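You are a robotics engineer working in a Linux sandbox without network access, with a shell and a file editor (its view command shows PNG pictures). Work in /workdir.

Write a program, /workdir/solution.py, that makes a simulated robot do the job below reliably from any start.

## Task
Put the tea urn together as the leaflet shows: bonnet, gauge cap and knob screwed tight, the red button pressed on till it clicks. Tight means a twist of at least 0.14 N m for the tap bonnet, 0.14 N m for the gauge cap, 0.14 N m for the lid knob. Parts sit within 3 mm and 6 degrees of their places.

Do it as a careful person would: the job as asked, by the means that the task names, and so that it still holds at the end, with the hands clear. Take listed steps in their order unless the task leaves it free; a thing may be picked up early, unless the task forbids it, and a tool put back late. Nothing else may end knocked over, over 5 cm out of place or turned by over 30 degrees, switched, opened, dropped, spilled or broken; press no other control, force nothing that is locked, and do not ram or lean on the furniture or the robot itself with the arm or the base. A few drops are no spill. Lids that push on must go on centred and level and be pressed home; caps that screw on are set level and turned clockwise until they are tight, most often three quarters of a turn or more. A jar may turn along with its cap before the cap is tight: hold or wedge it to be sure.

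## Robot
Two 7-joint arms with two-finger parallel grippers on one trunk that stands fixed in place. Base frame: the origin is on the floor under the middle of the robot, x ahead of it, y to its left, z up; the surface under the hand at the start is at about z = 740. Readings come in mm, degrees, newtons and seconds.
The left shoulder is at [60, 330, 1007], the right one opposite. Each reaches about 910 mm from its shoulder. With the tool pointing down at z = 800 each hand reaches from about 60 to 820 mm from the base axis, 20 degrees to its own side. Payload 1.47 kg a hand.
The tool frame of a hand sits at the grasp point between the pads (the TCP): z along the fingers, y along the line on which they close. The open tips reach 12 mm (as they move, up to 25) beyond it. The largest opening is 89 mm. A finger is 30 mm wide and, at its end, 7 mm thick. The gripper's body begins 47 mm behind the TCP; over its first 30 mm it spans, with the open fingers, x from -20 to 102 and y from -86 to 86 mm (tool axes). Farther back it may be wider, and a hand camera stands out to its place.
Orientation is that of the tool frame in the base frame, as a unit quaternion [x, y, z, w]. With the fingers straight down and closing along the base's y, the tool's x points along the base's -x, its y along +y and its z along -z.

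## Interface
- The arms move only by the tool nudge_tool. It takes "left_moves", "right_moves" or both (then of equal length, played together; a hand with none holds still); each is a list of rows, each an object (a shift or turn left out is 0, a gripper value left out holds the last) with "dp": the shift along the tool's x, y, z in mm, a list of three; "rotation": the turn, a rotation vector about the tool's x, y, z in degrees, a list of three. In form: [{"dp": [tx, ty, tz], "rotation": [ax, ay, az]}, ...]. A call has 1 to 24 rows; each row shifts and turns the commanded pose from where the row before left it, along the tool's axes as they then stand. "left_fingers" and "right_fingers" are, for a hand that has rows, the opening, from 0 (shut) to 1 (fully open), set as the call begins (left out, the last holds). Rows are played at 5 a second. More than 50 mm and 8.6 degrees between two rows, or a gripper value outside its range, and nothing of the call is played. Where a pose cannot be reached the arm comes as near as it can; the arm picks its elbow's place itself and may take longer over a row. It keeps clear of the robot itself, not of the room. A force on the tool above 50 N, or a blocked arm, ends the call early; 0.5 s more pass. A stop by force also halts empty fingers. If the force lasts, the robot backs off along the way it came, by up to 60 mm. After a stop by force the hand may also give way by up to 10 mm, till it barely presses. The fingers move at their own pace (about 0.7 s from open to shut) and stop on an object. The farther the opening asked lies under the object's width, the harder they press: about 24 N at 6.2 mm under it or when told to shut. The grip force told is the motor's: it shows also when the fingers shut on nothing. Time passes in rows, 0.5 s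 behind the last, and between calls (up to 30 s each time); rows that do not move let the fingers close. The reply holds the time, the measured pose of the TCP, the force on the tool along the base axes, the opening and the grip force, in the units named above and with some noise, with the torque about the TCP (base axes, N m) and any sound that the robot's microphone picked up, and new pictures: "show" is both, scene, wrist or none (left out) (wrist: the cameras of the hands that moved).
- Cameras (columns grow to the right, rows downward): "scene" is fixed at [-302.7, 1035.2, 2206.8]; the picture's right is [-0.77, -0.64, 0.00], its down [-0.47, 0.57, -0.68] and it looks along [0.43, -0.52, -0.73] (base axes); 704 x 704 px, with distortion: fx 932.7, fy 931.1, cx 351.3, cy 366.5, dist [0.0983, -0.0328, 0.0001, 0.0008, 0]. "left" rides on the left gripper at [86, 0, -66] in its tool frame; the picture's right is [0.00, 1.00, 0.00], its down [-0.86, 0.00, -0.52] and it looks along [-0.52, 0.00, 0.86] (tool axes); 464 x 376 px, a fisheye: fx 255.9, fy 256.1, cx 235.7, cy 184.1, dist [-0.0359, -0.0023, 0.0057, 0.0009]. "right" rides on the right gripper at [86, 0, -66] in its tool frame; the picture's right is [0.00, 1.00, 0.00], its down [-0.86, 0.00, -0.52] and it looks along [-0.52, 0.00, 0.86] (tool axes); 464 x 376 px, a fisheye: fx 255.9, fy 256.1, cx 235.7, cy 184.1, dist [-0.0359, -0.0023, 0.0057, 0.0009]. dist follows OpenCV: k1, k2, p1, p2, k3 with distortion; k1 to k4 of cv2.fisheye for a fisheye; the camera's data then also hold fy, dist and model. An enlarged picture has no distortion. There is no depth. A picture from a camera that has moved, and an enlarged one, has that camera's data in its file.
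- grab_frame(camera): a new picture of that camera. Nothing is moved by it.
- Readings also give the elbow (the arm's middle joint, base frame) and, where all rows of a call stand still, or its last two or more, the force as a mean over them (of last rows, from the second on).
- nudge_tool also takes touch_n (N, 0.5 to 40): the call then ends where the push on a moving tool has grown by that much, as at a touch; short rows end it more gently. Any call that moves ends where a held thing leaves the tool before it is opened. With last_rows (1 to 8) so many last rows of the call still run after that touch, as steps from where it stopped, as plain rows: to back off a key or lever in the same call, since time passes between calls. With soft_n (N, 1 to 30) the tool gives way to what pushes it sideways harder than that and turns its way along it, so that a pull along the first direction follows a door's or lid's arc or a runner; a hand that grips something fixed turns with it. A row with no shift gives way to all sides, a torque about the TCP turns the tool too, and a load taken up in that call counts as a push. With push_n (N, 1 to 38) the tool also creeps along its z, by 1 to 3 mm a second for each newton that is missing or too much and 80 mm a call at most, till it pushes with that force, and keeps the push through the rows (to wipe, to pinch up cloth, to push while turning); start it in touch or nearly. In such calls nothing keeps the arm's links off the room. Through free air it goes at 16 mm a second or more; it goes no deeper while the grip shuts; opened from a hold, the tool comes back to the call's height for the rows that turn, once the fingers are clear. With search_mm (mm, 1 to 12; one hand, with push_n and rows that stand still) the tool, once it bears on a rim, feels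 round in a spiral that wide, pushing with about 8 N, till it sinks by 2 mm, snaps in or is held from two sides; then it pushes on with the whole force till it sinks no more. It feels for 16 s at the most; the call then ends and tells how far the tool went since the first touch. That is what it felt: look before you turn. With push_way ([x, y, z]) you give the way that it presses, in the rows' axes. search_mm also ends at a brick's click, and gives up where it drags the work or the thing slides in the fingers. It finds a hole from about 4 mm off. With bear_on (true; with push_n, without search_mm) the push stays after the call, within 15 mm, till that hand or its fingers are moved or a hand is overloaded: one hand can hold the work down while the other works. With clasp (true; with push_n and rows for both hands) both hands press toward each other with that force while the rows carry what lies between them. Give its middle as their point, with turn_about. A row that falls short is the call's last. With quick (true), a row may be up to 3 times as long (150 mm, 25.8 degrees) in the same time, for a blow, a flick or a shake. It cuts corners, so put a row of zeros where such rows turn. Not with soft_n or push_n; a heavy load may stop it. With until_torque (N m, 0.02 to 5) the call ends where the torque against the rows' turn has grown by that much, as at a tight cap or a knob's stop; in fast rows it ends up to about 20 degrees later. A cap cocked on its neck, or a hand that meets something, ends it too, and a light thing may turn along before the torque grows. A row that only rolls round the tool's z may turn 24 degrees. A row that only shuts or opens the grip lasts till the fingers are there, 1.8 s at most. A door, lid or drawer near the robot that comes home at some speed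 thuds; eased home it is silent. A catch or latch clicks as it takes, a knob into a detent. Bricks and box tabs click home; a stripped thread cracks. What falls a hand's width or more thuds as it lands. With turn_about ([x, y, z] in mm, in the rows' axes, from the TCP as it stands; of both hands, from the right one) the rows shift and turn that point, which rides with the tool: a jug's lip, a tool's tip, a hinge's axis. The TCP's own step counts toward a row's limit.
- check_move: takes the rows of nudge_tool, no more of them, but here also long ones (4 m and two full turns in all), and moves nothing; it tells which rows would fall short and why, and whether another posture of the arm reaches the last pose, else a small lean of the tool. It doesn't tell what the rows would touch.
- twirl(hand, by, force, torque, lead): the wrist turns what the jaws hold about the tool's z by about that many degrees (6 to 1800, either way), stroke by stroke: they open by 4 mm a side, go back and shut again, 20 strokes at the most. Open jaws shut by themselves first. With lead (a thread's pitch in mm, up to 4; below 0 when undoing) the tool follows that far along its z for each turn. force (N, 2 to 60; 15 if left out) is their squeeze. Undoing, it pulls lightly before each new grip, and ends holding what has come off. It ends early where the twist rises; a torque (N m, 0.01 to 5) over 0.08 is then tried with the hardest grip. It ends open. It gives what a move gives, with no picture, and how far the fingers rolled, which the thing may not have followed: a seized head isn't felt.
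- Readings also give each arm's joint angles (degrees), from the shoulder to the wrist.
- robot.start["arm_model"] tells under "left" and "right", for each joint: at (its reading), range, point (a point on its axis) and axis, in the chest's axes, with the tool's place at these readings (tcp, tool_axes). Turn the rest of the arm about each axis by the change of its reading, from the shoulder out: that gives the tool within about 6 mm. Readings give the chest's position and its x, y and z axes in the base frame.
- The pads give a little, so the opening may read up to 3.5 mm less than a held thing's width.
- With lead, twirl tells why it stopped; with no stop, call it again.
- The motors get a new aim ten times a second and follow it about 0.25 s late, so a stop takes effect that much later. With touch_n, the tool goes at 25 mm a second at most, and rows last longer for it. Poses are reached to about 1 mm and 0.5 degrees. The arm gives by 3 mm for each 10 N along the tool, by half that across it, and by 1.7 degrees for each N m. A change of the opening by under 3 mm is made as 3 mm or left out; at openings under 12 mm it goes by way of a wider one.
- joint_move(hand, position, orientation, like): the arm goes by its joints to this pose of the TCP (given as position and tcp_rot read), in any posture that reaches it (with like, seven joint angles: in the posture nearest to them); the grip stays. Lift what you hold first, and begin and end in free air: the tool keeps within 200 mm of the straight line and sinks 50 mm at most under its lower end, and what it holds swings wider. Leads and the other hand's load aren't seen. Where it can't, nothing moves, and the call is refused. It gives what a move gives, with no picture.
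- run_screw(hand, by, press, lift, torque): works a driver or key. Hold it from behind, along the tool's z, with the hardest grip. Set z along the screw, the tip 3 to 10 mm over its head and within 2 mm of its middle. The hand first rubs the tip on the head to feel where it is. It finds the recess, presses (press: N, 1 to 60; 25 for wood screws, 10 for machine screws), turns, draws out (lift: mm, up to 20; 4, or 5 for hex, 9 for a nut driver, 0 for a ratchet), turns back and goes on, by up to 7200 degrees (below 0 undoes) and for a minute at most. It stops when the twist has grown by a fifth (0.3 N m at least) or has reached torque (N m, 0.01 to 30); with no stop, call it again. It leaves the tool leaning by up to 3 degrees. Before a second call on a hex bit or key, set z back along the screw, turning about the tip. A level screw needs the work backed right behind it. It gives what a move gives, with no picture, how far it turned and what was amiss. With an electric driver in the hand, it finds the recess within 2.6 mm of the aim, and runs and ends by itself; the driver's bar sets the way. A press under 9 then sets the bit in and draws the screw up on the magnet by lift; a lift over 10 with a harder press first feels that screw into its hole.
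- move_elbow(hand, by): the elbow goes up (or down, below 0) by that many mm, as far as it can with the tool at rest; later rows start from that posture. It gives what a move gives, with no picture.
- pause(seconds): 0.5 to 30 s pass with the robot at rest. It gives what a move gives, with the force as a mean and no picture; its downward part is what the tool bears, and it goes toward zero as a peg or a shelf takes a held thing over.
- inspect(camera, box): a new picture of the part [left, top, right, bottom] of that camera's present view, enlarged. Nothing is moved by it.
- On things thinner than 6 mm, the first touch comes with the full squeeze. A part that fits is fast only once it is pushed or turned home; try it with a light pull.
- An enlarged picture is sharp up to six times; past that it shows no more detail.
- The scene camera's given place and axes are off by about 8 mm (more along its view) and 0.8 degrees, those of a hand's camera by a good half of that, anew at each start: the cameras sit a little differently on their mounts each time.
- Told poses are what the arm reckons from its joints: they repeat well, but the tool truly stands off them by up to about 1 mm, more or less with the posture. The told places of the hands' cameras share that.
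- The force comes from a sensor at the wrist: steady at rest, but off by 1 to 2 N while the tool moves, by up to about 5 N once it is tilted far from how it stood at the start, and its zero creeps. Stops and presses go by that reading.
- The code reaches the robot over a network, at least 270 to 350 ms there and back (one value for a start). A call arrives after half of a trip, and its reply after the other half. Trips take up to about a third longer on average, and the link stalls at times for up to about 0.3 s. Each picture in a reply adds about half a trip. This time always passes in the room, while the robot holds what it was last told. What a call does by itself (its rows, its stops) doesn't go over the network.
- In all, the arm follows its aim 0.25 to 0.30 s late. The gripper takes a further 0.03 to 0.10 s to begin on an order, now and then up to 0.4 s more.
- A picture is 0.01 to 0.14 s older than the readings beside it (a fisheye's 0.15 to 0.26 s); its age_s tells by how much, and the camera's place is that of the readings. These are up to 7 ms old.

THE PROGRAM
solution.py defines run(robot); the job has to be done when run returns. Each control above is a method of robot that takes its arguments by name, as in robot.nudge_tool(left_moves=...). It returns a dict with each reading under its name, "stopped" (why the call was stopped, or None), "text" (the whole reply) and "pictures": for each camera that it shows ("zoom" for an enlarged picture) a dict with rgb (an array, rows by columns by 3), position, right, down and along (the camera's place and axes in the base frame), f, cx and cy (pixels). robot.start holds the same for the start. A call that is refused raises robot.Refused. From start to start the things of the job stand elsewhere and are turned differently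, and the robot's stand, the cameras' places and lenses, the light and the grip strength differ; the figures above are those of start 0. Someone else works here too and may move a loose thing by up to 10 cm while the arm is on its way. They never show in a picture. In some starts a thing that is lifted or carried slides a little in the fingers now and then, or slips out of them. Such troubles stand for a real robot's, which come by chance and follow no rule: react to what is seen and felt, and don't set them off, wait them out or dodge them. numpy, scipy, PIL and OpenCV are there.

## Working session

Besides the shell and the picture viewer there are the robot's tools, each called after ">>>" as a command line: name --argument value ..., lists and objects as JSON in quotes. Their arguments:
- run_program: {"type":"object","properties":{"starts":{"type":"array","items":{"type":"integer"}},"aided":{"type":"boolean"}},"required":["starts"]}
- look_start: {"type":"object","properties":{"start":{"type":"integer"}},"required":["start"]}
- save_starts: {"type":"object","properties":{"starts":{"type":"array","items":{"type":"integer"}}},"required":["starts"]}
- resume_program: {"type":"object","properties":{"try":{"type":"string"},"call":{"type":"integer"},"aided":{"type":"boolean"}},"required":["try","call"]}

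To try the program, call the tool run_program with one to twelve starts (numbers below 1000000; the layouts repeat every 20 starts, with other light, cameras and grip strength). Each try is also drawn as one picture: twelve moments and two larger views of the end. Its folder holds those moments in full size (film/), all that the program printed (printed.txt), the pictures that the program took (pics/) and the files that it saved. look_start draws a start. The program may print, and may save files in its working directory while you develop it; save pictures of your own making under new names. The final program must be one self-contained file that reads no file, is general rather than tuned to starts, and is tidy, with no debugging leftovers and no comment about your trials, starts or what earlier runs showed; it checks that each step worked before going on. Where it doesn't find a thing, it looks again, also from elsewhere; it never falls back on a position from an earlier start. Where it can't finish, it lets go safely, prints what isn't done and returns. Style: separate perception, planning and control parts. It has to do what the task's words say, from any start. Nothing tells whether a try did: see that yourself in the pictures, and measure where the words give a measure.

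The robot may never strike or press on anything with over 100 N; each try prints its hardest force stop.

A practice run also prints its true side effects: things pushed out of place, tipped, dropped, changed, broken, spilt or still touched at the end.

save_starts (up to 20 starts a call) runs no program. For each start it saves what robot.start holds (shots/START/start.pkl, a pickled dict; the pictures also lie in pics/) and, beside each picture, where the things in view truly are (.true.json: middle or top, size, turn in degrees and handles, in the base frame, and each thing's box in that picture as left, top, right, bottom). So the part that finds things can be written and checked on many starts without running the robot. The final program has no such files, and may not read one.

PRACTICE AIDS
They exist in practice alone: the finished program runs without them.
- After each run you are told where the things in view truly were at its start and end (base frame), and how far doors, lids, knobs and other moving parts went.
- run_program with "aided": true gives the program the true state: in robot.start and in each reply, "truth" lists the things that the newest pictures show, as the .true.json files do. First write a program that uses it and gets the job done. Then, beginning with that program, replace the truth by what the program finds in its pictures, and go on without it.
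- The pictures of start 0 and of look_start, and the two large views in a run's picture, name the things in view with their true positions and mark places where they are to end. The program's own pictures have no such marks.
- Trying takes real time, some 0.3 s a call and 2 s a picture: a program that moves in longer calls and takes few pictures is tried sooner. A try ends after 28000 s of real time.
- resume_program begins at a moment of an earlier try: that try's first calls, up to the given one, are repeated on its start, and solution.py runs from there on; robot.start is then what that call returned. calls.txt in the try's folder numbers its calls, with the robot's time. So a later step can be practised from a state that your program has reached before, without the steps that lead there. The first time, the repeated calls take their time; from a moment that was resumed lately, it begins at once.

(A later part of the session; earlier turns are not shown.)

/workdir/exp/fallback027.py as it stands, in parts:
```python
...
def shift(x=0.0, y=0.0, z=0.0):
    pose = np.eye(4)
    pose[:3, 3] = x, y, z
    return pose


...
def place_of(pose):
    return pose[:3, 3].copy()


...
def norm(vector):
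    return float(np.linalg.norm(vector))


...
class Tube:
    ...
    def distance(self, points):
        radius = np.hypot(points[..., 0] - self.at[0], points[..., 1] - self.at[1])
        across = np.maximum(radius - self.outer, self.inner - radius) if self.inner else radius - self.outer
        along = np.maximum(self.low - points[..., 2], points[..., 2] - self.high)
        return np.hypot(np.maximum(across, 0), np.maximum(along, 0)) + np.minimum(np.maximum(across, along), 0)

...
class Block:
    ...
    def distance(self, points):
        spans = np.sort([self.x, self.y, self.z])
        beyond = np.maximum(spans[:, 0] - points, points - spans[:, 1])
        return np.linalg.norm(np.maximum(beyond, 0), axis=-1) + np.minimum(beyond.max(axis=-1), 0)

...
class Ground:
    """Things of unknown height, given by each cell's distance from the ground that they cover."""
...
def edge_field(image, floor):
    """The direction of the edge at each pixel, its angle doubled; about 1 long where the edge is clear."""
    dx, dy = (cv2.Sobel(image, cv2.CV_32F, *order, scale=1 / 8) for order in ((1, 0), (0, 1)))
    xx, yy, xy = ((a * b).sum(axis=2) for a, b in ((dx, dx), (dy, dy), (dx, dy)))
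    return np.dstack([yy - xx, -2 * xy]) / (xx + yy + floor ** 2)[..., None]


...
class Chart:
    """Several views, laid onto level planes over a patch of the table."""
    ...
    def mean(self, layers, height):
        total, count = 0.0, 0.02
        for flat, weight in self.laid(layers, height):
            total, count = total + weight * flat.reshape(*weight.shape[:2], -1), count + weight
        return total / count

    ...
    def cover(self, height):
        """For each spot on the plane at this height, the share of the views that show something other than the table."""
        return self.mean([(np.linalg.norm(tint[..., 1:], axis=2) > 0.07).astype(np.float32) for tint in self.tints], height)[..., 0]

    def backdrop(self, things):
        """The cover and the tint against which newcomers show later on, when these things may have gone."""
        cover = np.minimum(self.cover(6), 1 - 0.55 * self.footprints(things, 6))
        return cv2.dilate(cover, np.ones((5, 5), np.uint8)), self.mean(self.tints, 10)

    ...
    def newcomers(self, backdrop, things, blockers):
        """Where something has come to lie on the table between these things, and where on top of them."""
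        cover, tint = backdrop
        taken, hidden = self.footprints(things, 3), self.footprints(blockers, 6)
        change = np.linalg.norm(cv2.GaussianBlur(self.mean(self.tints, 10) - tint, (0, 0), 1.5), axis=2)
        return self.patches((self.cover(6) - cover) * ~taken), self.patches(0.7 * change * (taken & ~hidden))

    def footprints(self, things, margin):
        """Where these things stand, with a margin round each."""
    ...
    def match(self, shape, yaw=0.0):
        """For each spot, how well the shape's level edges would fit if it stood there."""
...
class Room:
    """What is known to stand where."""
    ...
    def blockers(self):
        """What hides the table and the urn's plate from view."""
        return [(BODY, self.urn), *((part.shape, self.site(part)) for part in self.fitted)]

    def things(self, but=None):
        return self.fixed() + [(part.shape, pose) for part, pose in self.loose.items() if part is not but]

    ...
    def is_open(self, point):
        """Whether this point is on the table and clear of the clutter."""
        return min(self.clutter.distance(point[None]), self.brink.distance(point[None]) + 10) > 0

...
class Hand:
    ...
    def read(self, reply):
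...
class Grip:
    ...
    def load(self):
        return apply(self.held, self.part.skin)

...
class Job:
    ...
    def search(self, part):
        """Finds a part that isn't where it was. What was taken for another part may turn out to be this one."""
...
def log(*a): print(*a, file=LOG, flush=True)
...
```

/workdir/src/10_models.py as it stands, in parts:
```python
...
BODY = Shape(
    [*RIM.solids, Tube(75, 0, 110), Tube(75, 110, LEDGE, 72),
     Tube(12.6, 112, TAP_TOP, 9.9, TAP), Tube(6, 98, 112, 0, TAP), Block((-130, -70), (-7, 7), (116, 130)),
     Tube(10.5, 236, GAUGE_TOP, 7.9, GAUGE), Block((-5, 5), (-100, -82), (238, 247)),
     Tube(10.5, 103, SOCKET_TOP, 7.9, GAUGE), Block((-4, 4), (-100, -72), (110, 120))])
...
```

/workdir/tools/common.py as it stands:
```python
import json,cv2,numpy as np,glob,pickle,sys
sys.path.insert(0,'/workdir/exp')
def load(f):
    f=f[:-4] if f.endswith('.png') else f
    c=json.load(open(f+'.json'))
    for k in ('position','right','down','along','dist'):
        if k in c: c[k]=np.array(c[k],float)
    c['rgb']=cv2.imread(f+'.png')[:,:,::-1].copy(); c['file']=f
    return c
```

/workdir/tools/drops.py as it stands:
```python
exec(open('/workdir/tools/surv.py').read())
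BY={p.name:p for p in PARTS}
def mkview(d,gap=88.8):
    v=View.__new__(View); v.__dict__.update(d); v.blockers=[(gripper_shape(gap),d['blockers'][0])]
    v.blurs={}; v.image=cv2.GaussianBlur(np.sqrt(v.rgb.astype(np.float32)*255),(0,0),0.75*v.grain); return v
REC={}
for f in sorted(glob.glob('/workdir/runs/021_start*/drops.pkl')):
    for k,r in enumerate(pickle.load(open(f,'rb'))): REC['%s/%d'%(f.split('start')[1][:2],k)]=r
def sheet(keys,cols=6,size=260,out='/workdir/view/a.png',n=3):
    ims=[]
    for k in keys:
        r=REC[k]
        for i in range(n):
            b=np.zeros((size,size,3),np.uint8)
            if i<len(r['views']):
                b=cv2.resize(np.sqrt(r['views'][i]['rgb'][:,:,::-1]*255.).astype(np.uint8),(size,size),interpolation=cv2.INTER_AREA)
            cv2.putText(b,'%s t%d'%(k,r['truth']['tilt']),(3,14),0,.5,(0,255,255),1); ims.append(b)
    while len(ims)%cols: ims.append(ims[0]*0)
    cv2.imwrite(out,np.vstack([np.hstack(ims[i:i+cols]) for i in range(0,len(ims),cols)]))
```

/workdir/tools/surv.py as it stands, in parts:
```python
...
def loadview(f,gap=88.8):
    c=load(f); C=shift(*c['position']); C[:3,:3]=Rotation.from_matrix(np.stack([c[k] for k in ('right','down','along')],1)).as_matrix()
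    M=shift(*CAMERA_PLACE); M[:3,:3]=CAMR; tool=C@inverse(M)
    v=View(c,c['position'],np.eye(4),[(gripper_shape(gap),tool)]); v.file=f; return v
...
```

View /workdir/view/a.png

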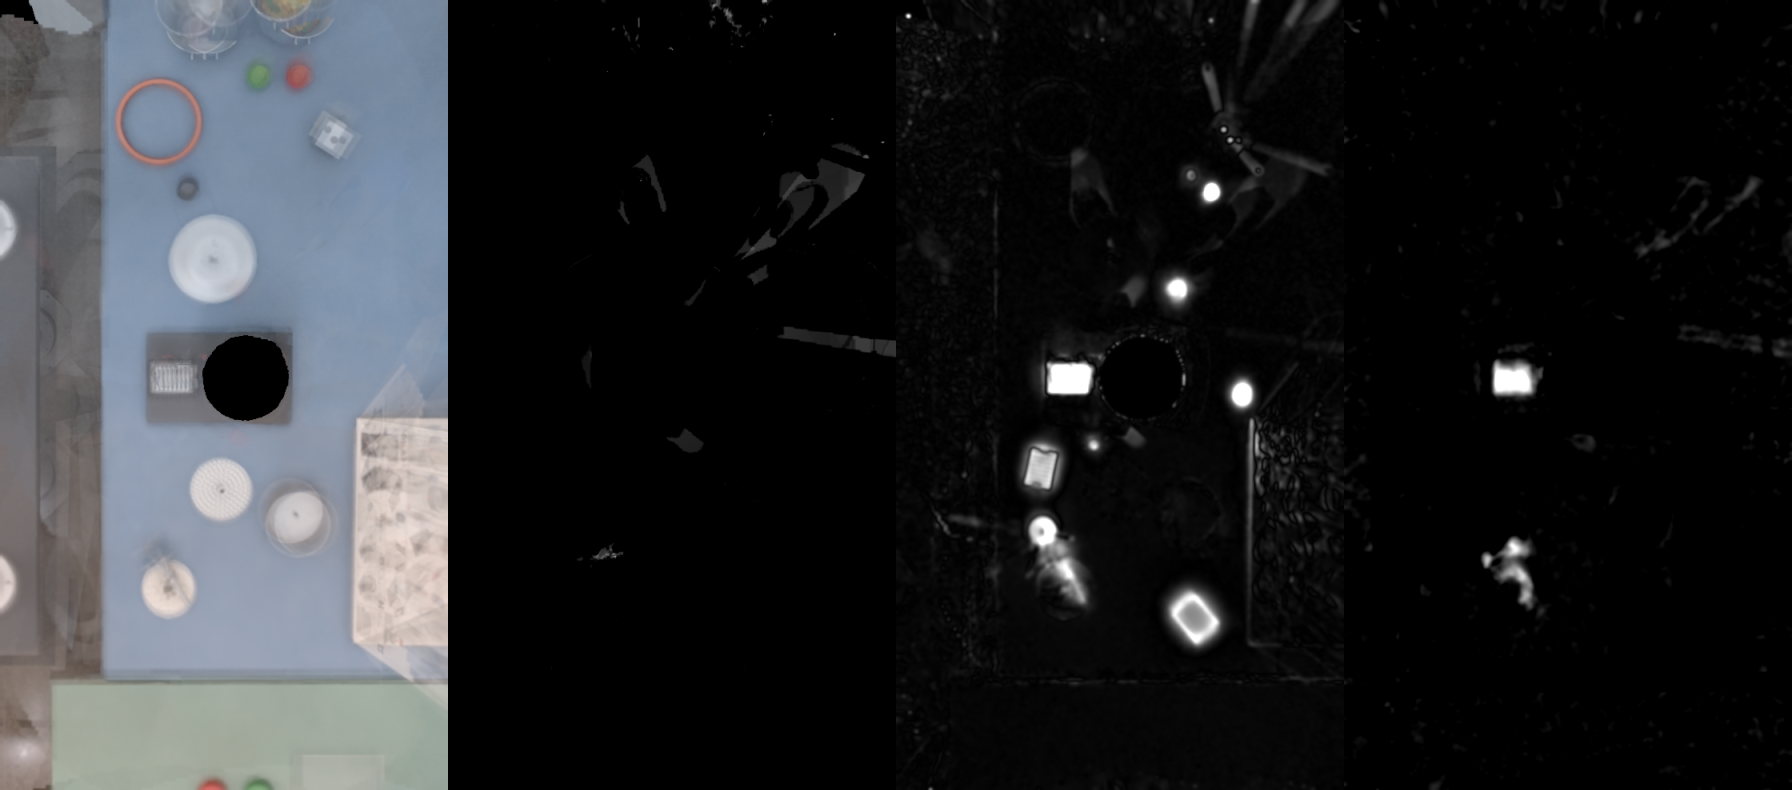

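```bash
cd /workdir && cat tools/surv.py | head -12 | cut -c1-200; cat > tools/t_new3.py <<'E'
"""collects all recorded searches: /tmp/searches/*.pkl with the layers of first and later survey"""
exec(open('/workdir/tools/drops.py').read())
import zlib,base64,re,os,multiprocessing as mp
cv2.setNumThreads(1)
def ld(f): return pickle.loads(zlib.decompress(base64.b64decode(open(f).read())))
def cases(d):
    L=open(d+'/log.txt').read().split('\n'); files=sorted([f for f in glob.glob(d+'/pics/*.json') if not os.path.basename(f).startswith('000') and '.true' not in f],key=lambda f:int(os.path.basename(f).split('_')[0]))
    k=0; frames=[]; first=None; out=[]; z=0; paused=False; p=None; lost=None; seq=[]
    for i,l in enumerate(L):
        m=re.match(r'#(\d+) (inspect|grab_frame)',l)
        if m:
            if m[2]=='grab_frame' and paused and abs(p[2]-1085)>3: frames.append(files[k])
            if m[2]=='inspect' or not paused: frames=[]
            k+=1; continue
        m=re.search(r"^#(\d+) \d+s (\w+) (\w) .*?p \[([^\]]*)\]",l)
        if m: paused=m[2]=='pause'; p=[float(x) for x in m[4].split()]
        if l.startswith(('TROUBLE','DROPPED')): lost=p
        if l.startswith('=== state') and 'surveyed' in l:
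            st=glob.glob(d+'/state_%03d_surveyed.b64'%int(l.split()[2]))[0]
            if first is None: first=(st,frames)
            elif L[i+1].startswith('search'):
                name=re.match(r'search ([a-z ]+?) \[',L[i+1])[1]; tr=None
                for l2 in L[i+2:]:
                    m=re.search(r'TRUTH \w+ %s \[([^\]]*)\].*age (\d+)'%name,l2)
                    if m and int(m[2])<30: tr=[float(x) for x in m[1].split(',')]; break
                    m=re.search(r'found %s \[([^\]]*)\].*sup (\S+)'%name,l2)
                    if m and float(m[2])>.86: tr=[float(x) for x in m[1].split()]; break
                    if l2.startswith(('plan','RESULT')): break
                if d.endswith('027_start73') and 'stem' in name: tr=[422,323,756]
                out.append(dict(d=d,first=first,now=(st,frames),name=name,truth=tr,lost=lost))
            frames=[]
    return out
def chart(st,frames):
    st=ld(st); V=[]; urn=st['urn']
    for f in frames:
        side='left' if 'left' in os.path.basename(f) else 'right'; v=loadview(f[:-5]); v.pose=v.told@st['hands'][side][0]; v.blockers+=[(BODY,urn)]+[(BY[n].shape,urn@shift(*BY[n].site)) for n in st['fitted']]; V.append(v)
    room=Room([],urn,st['holder'],{BY[k]:v for k,v in st['loose'].items()},[BY[k] for k in st['fitted']])
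    g=lambda q:Ground(cv2.resize(q[0].astype(np.float32),None,fx=4,fy=4),q[1],q[2]/4); room.clutter,room.brink=g(st['clutter']),g(st['brink'])
    return Chart(V,(100,-760),(940,720),1.5),room
if __name__=='__main__':
    C=[c for d in sorted(glob.glob('/workdir/runs/02[2-9]_*')) if os.path.exists(d+'/log.txt') for c in cases(d)]
    print(len(C),sum(c['truth'] is not None for c in C),[ (len(c['first'][1]),len(c['now'][1])) for c in C if len(c['now'][1])!=14 or len(c['first'][1])!=14])
    pickle.dump([c for c in C if c['truth'] and c['truth'][2]>735],open('/tmp/searches.pkl','wb'))
E
python3 tools/t_new3.py
```

```text
exec(open('/workdir/tools/off.py').read())
CAMR=np.array([[0,1,0],[-.857,0,-.515],[-.515,0,.857]]).T; CAMR=Rotation.from_matrix(CAMR).as_matrix()
CAMERA_PLACE=np.array([86.,0,-66])
def truth(s):
    T={}
    for c in ('scene','left','right'):
        for t in json.load(open(f'/workdir/shots/{s%20}/pics/000_{c}.true.json'))['things']: T[t['name']]=t
    return T
def loadview(f,gap=88.8):
    c=load(f); C=shift(*c['position']); C[:3,:3]=Rotation.from_matrix(np.stack([c[k] for k in ('right','down','along')],1)).as_matrix()
    M=shift(*CAMERA_PLACE); M[:3,:3]=CAMR; tool=C@inverse(M)
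    v=View(c,c['position'],np.eye(4),[(gripper_shape(gap),tool)]); v.file=f; return v
105 95 [(14, 15), (14, 15), (14, 15), (14, 15), (14, 15), (14, 15), (14, 15), (14, 15), (14, 15), (14, 15)]
```

```bash
cd /workdir && cat tools/off.py | head -8 | cut -c1-200; cat > tools/t_new4.py <<'E'
src=open('/workdir/tools/t_new3.py').read(); exec(src[:src.index("if __name__")])
def busy(C,h): return C.mean([np.linalg.norm(edge_field(v.image,4*v.noise),axis=2) for v in C.views],h)[...,0]
def work(ic):
    i,c=ic; A,ra=chart(c['first'][0],c['first'][1][-14:]); B,rb=chart(c['now'][0],c['now'][1][-14:]); part=BY[c['name']]
    guess=[place_of(rb.loose.pop(part))] if part in rb.loose else []
    bt,ot=([p for p in P if rb.is_open(p)] for P in B.newcomers(A.backdrop(ra.things()),rb.things(),rb.blockers()))
    h=lambda x:x.astype(np.float16)
    pickle.dump(dict(c,old=[*bt[:1],*guess,*ot[:1],*bt[1:3],*ot[1:2]],guess=guess,c0=h(A.cover(6)),c1=h(B.cover(6)),b0=h(busy(A,10)),b1=h(busy(B,10)),f0=A.footprints(ra.things(),6),taken=B.footprints(rb.things(),3),hidden=B.footprints(rb.blockers(),6),clutter=rb.clutter,brink=rb.brink,x=A.x,y=A.y,loose0={p.name:v for p,v in ra.loose.items()},loose1={p.name:v for p,v in rb.loose.items()}),open('/tmp/searches/%03d.pkl'%i,'wb'))
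if __name__=='__main__':
    os.makedirs('/tmp/searches',exist_ok=True); C=pickle.load(open('/tmp/searches.pkl','rb'))
    with mp.Pool(2) as P: P.map(work,list(enumerate(C)))
E
time timeout 560 python3 tools/t_new4.py; ls /tmp/searches | wc -l
```

```text
import sys; sys.path.insert(0,'/workdir/tools')
from common import *
import time
for f in sorted(glob.glob('/workdir/src/[0-3]*.py')): exec(open(f).read())
np.set_printoptions(precision=2,suppress=True,linewidth=170)
def saved(run,k):
    """view, prior pose, result pose of fit k of a run"""
    d=glob.glob(f'/workdir/runs/{run}*')[0]; f=glob.glob(f'{d}/fit_*_{k}.pkl')[0]
95
real	2m20.751s
user	4m24.104s
sys	0m6.081s
```

```bash
cd /workdir && cat > tools/t_new5.py <<'E'
exec(open('/workdir/tools/drops.py').read())
D=[pickle.load(open(f,'rb')) for f in sorted(glob.glob('/tmp/searches/*.pkl'))]
K=np.ones((5,5),np.uint8); F=lambda x:x.astype(np.float32)
def rank(c,places):
    part=BY[c['name']]; tol=14+0.25*part.shape.size
    ds=[norm((p-np.array(c['truth']))[:2]) for p in places]
    return next(((i,d) for i,d in enumerate(ds) if d<tol),(9,min(ds,default=999)))
def gains(c,kc=1.,kb=2.):
    gone=c['f0']&~c['taken']
    cover=(F(c['c1'])-cv2.dilate(np.minimum(F(c['c0']),1-.55*c['f0']),K))*~c['taken']
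    busy=cv2.GaussianBlur(F(c['b1'])-cv2.dilate(cv2.GaussianBlur(F(c['b0']),(0,0),1)*~gone,K),(0,0),2)*~c['hidden']
    return kc*cover,kb*busy
def patches(c,gain,low=.2,high=.4,prior=0):
    new=cv2.morphologyEx((gain>low).astype(np.uint8),cv2.MORPH_OPEN,np.ones((3,3),np.uint8))
    count,labels=cv2.connectedComponents(cv2.morphologyEx(new,cv2.MORPH_CLOSE,np.ones((11,11),np.uint8))); out=[]
    for n in range(1,count):
        m=labels==n
        if gain[m].max()>high:
            col,row=cv2.minAreaRect(cv2.findNonZero(m.astype(np.uint8)))[0]; p=np.array([c['x'][0]+col*1.5,c['y'][0]+row*1.5,740])
            if min(c['clutter'].distance(p[None]),c['brink'].distance(p[None])+10)>0:
                s=np.sum(gain[m]**4)
                if prior and c['lost']: s*=math.exp(-norm((p-c['lost'])[:2])/prior)
                out.append((s,p))
    return [p for s,p in sorted(out,key=lambda t:-t[0])]
if __name__=='__main__':
    from collections import Counter
    M={'old':lambda c:c['old'],'busy':lambda c:patches(c,gains(c)[1]),'max':lambda c:patches(c,np.maximum(*gains(c))),'max+p':lambda c:patches(c,np.maximum(*gains(c)),prior=100),'busy+p':lambda c:patches(c,gains(c)[1],prior=100),'busy3+p':lambda c:patches(c,gains(c,kb=3)[1],prior=100)}
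    R={k:[rank(c,m(c)) for c in D] for k,m in M.items()}
    for k,r in R.items(): print(k,sorted(Counter(a for a,_ in r).items()),'mean d %.1f'%np.mean([d for a,d in r if a<9]))
    for i,c in enumerate(D):
        if max(R[k][i][0] for k in ('max+p','busy+p'))>0 or R['old'][i][0]>1: print(i,c['d'][-11:],c['name'],np.round(c['truth']),' '.join('%d/%.0f'%R[k][i] for k in R),'lost %.0f'%norm((np.array(c['truth'])-c['lost'])[:2]) if c['lost'] else '')
E
time python3 tools/t_new5.py | head -70
```

```text
old [(0, 56), (1, 19), (2, 5), (3, 4), (9, 11)] mean d 10.5
busy [(0, 38), (1, 5), (2, 17), (3, 4), (4, 2), (9, 28), (10, 1)] mean d 9.0
max [(0, 39), (1, 4), (2, 22), (3, 3), (9, 26), (12, 1)] mean d 9.1
max+p [(0, 58), (1, 7), (2, 2), (3, 2), (9, 26)] mean d 9.1
busy+p [(0, 55), (1, 8), (2, 1), (3, 2), (6, 1), (9, 28)] mean d 9.0
busy3+p [(0, 56), (1, 8), (3, 3), (5, 1), (6, 1), (9, 26)] mean d 10.1
2 022_start28 tap bonnet [ 515. -184.  757.] 3/8 3/9 2/9 2/9 3/9 3/8 lost 459
3 022_start28 tap bonnet [ 515. -184.  757.] 3/8 3/8 2/8 2/8 3/8 3/8 lost 461
4 022_start28 tap bonnet [ 515. -184.  757.] 3/8 3/10 2/9 3/9 6/10 5/9 lost 674
5 022_start28 tap bonnet [ 515. -184.  757.] 1/4 1/9 3/8 3/8 2/9 3/8 lost 468
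7 022_start29 gauge tube [ 598. -419.  839.] 1/17 9/890 9/890 9/890 9/890 9/107 lost 18
8 022_start29 gauge tube [ 598. -419.  839.] 1/17 9/306 9/183 9/183 9/306 9/97 lost 18
9 022_start29 gauge tube [ 598. -419.  839.] 1/17 9/888 9/183 9/183 9/888 9/890 lost 17
10 022_start29 gauge tube [ 598. -419.  839.] 1/17 9/302 9/227 9/227 9/302 9/98 lost 17
11 022_start29 gauge tube [ 598. -419.  839.] 1/17 9/468 9/186 9/186 9/468 9/261 lost 17
12 022_start29 gauge tube [ 598. -419.  839.] 1/17 9/888 9/183 9/183 9/888 9/890 lost 17
13 022_start29 gauge tube [ 598. -419.  839.] 1/17 9/302 9/183 9/183 9/302 9/97 lost 17
14 022_start29 gauge tube [ 598. -419.  839.] 1/17 9/888 9/183 9/183 9/888 9/453 lost 17
15 022_start29 gauge tube [ 598. -419.  839.] 1/17 9/286 9/284 9/284 9/286 9/97 lost 17
16 022_start29 gauge tube [ 598. -419.  839.] 1/17 9/888 9/306 9/306 9/888 9/890 lost 17
17 022_start29 gauge tube [ 598. -419.  839.] 1/17 9/305 9/183 9/183 9/305 9/97 lost 17
18 022_start29 gauge tube [ 598. -419.  839.] 1/17 9/888 9/186 9/186 9/888 9/109 lost 17
19 022_start29 gauge tube [ 598. -419.  839.] 1/17 9/281 9/239 9/239 9/281 9/97 lost 17
20 022_start29 gauge tube [ 598. -419.  839.] 1/17 9/272 9/191 9/191 9/272 9/204 lost 17
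25 022_start32 drip grid [200. 133. 744.] 0/14 9/42 9/42 9/42 9/42 9/42 lost 154
26 022_start32 drip grid [200. 133. 744.] 0/15 9/38 9/38 9/38 9/38 9/38 lost 154
27 022_start32 drip grid [200. 133. 744.] 0/14 9/63 9/63 9/63 9/63 9/64 lost 154
29 022_start33 tap plunger [399.  30. 751.] 0/19 2/2 2/2 1/2 1/2 1/9 lost 2
30 022_start33 tap plunger [399.  30. 751.] 0/19 2/2 2/2 1/2 1/2 1/8 lost 20
31 022_start33 tap plunger [399.  30. 751.] 0/19 2/2 2/2 1/2 1/2 1/2 lost 19
32 022_start33 tap plunger [399.  30. 751.] 0/19 2/2 2/2 1/2 1/2 1/2 lost 19
33 022_start33 tap plunger [399.  30. 751.] 0/20 2/2 2/2 1/2 1/2 1/2 lost 20
40 022_start38 drip grid [385. 187. 759.] 3/19 2/8 2/8 0/8 0/8 0/14 lost 98
41 022_start38 drip grid [385. 187. 759.] 2/18 2/8 2/8 0/8 0/8 0/9 lost 69
42 022_start38 drip grid [385. 187. 759.] 2/19 2/8 2/8 0/8 0/8 0/8 lost 68
43 022_start38 drip grid [385. 187. 759.] 2/19 2/9 2/9 0/9 0/9 0/8 lost 69
44 022_start38 drip grid [385. 187. 759.] 2/19 2/9 2/9 0/9 0/9 0/11 lost 69
45 022_start38 drip grid [385. 187. 759.] 2/19 2/8 2/8 0/8 0/8 0/8 lost 70
47 022_start39 tap plunger [266.  29. 747.] 0/7 2/4 2/5 0/5 1/4 1/4 lost 53
60 024_start21 tap bonnet [1029.  -34.  757.] 9/636 9/516 9/516 9/516 9/516 9/516 lost 524
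61 024_start21 tap bonnet [1029.  -34.  757.] 9/654 9/118 9/120 9/120 9/118 9/121 lost 524
62 024_start21 tap bonnet [1029.  -34.  757.] 9/162 9/146 9/143 9/143 9/146 9/133 lost 524
66 024_start23 drip pan [ 491. -209.  762.] 0/22 9/30 1/26 0/26 9/30 9/34 lost 47
71 024_start25 lid knob [ 478. -518.  777.] 9/681 1/6 2/6 1/6 1/6 1/9 lost 24
72 024_start25 lid knob [ 478. -518.  777.] 1/11 9/44 9/50 9/50 9/44 6/10 lost 24
73 024_start25 lid knob [ 478. -518.  777.] 9/235 10/9 12/9 1/9 1/9 1/10 lost 24
80 025_start55 gauge tube [ 234. -104.  746.] 9/70 9/999 9/999 9/999 9/999 9/424 lost 67
81 025_start55 gauge tube [ 235. -104.  746.] 9/70 9/999 9/711 9/711 9/999 9/421 lost 86
82 025_start55 gauge tube [ 236. -104.  746.] 9/68 9/999 9/999 9/999 9/999 9/422 lost 82
83 025_start62 gauge tube [ 597. -316.  822.] 1/2 9/72 9/72 9/72 9/72 9/72 lost 1
84 025_start62 gauge tube [ 597. -316.  822.] 1/2 9/72 9/72 9/72 9/72 9/72 lost 329
85 027_start65 water spreader [419. 280. 749.] 0/1 9/35 0/22 0/22 9/35 0/19 lost 78
92 027_start73 pump stem [422 323 756] 9/1115 0/31 0/30 0/30 0/31 0/31 lost 99
93 027_start73 pump stem [422 323 756] 9/902 0/36 0/36 0/36 0/36 0/33 lost 99
94 027_start73 pump stem [422 323 756] 9/559 0/33 0/33 0/33 0/33 0/30 lost 99
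real	0m11.673s
user	0m10.112s
sys	0m1.912s
```

```bash
cd /workdir; wc -l src/*; ls tools exp | head -120
```

```text
   262 src/00_geometry.py
   264 src/10_models.py
   468 src/20_perception.py
   614 src/30_planning.py
   209 src/40_control.py
   184 src/45_grip.py
   400 src/50_job.py
  2401 total
exp:
c1.py
d1.py
d2.py
d3.py
dev.py
e1.py
e2.py
e3.py
e4.py
e5.py
eng0.py
f1.py
fallback025.py
fallback027.py
kin0.py
lib0.py
m1.py
m2.py
m3.py
percep_a.py
s1.py
sc12.py
t1.py
t2.py

tools:
common.py
cover.py
dev.sh
dims.py
dims2.py
drops.py
fcheck.py
final.py
ftest.py
ftest2.py
inhand.py
lg.sh
m1.py
m2.py
mk.sh
mock.py
mockall.sh
mont.py
off.py
plantest.py
sub.py
sumry.py
surv.py
survey.py
t_askew.py
t_change.py
t_lean.py
t_lying.py
t_new.py
t_new2.py
t_new3.py
t_new4.py
t_new5.py
t_resc.py
t_right.py
t_screw.py
t_tube.py
```

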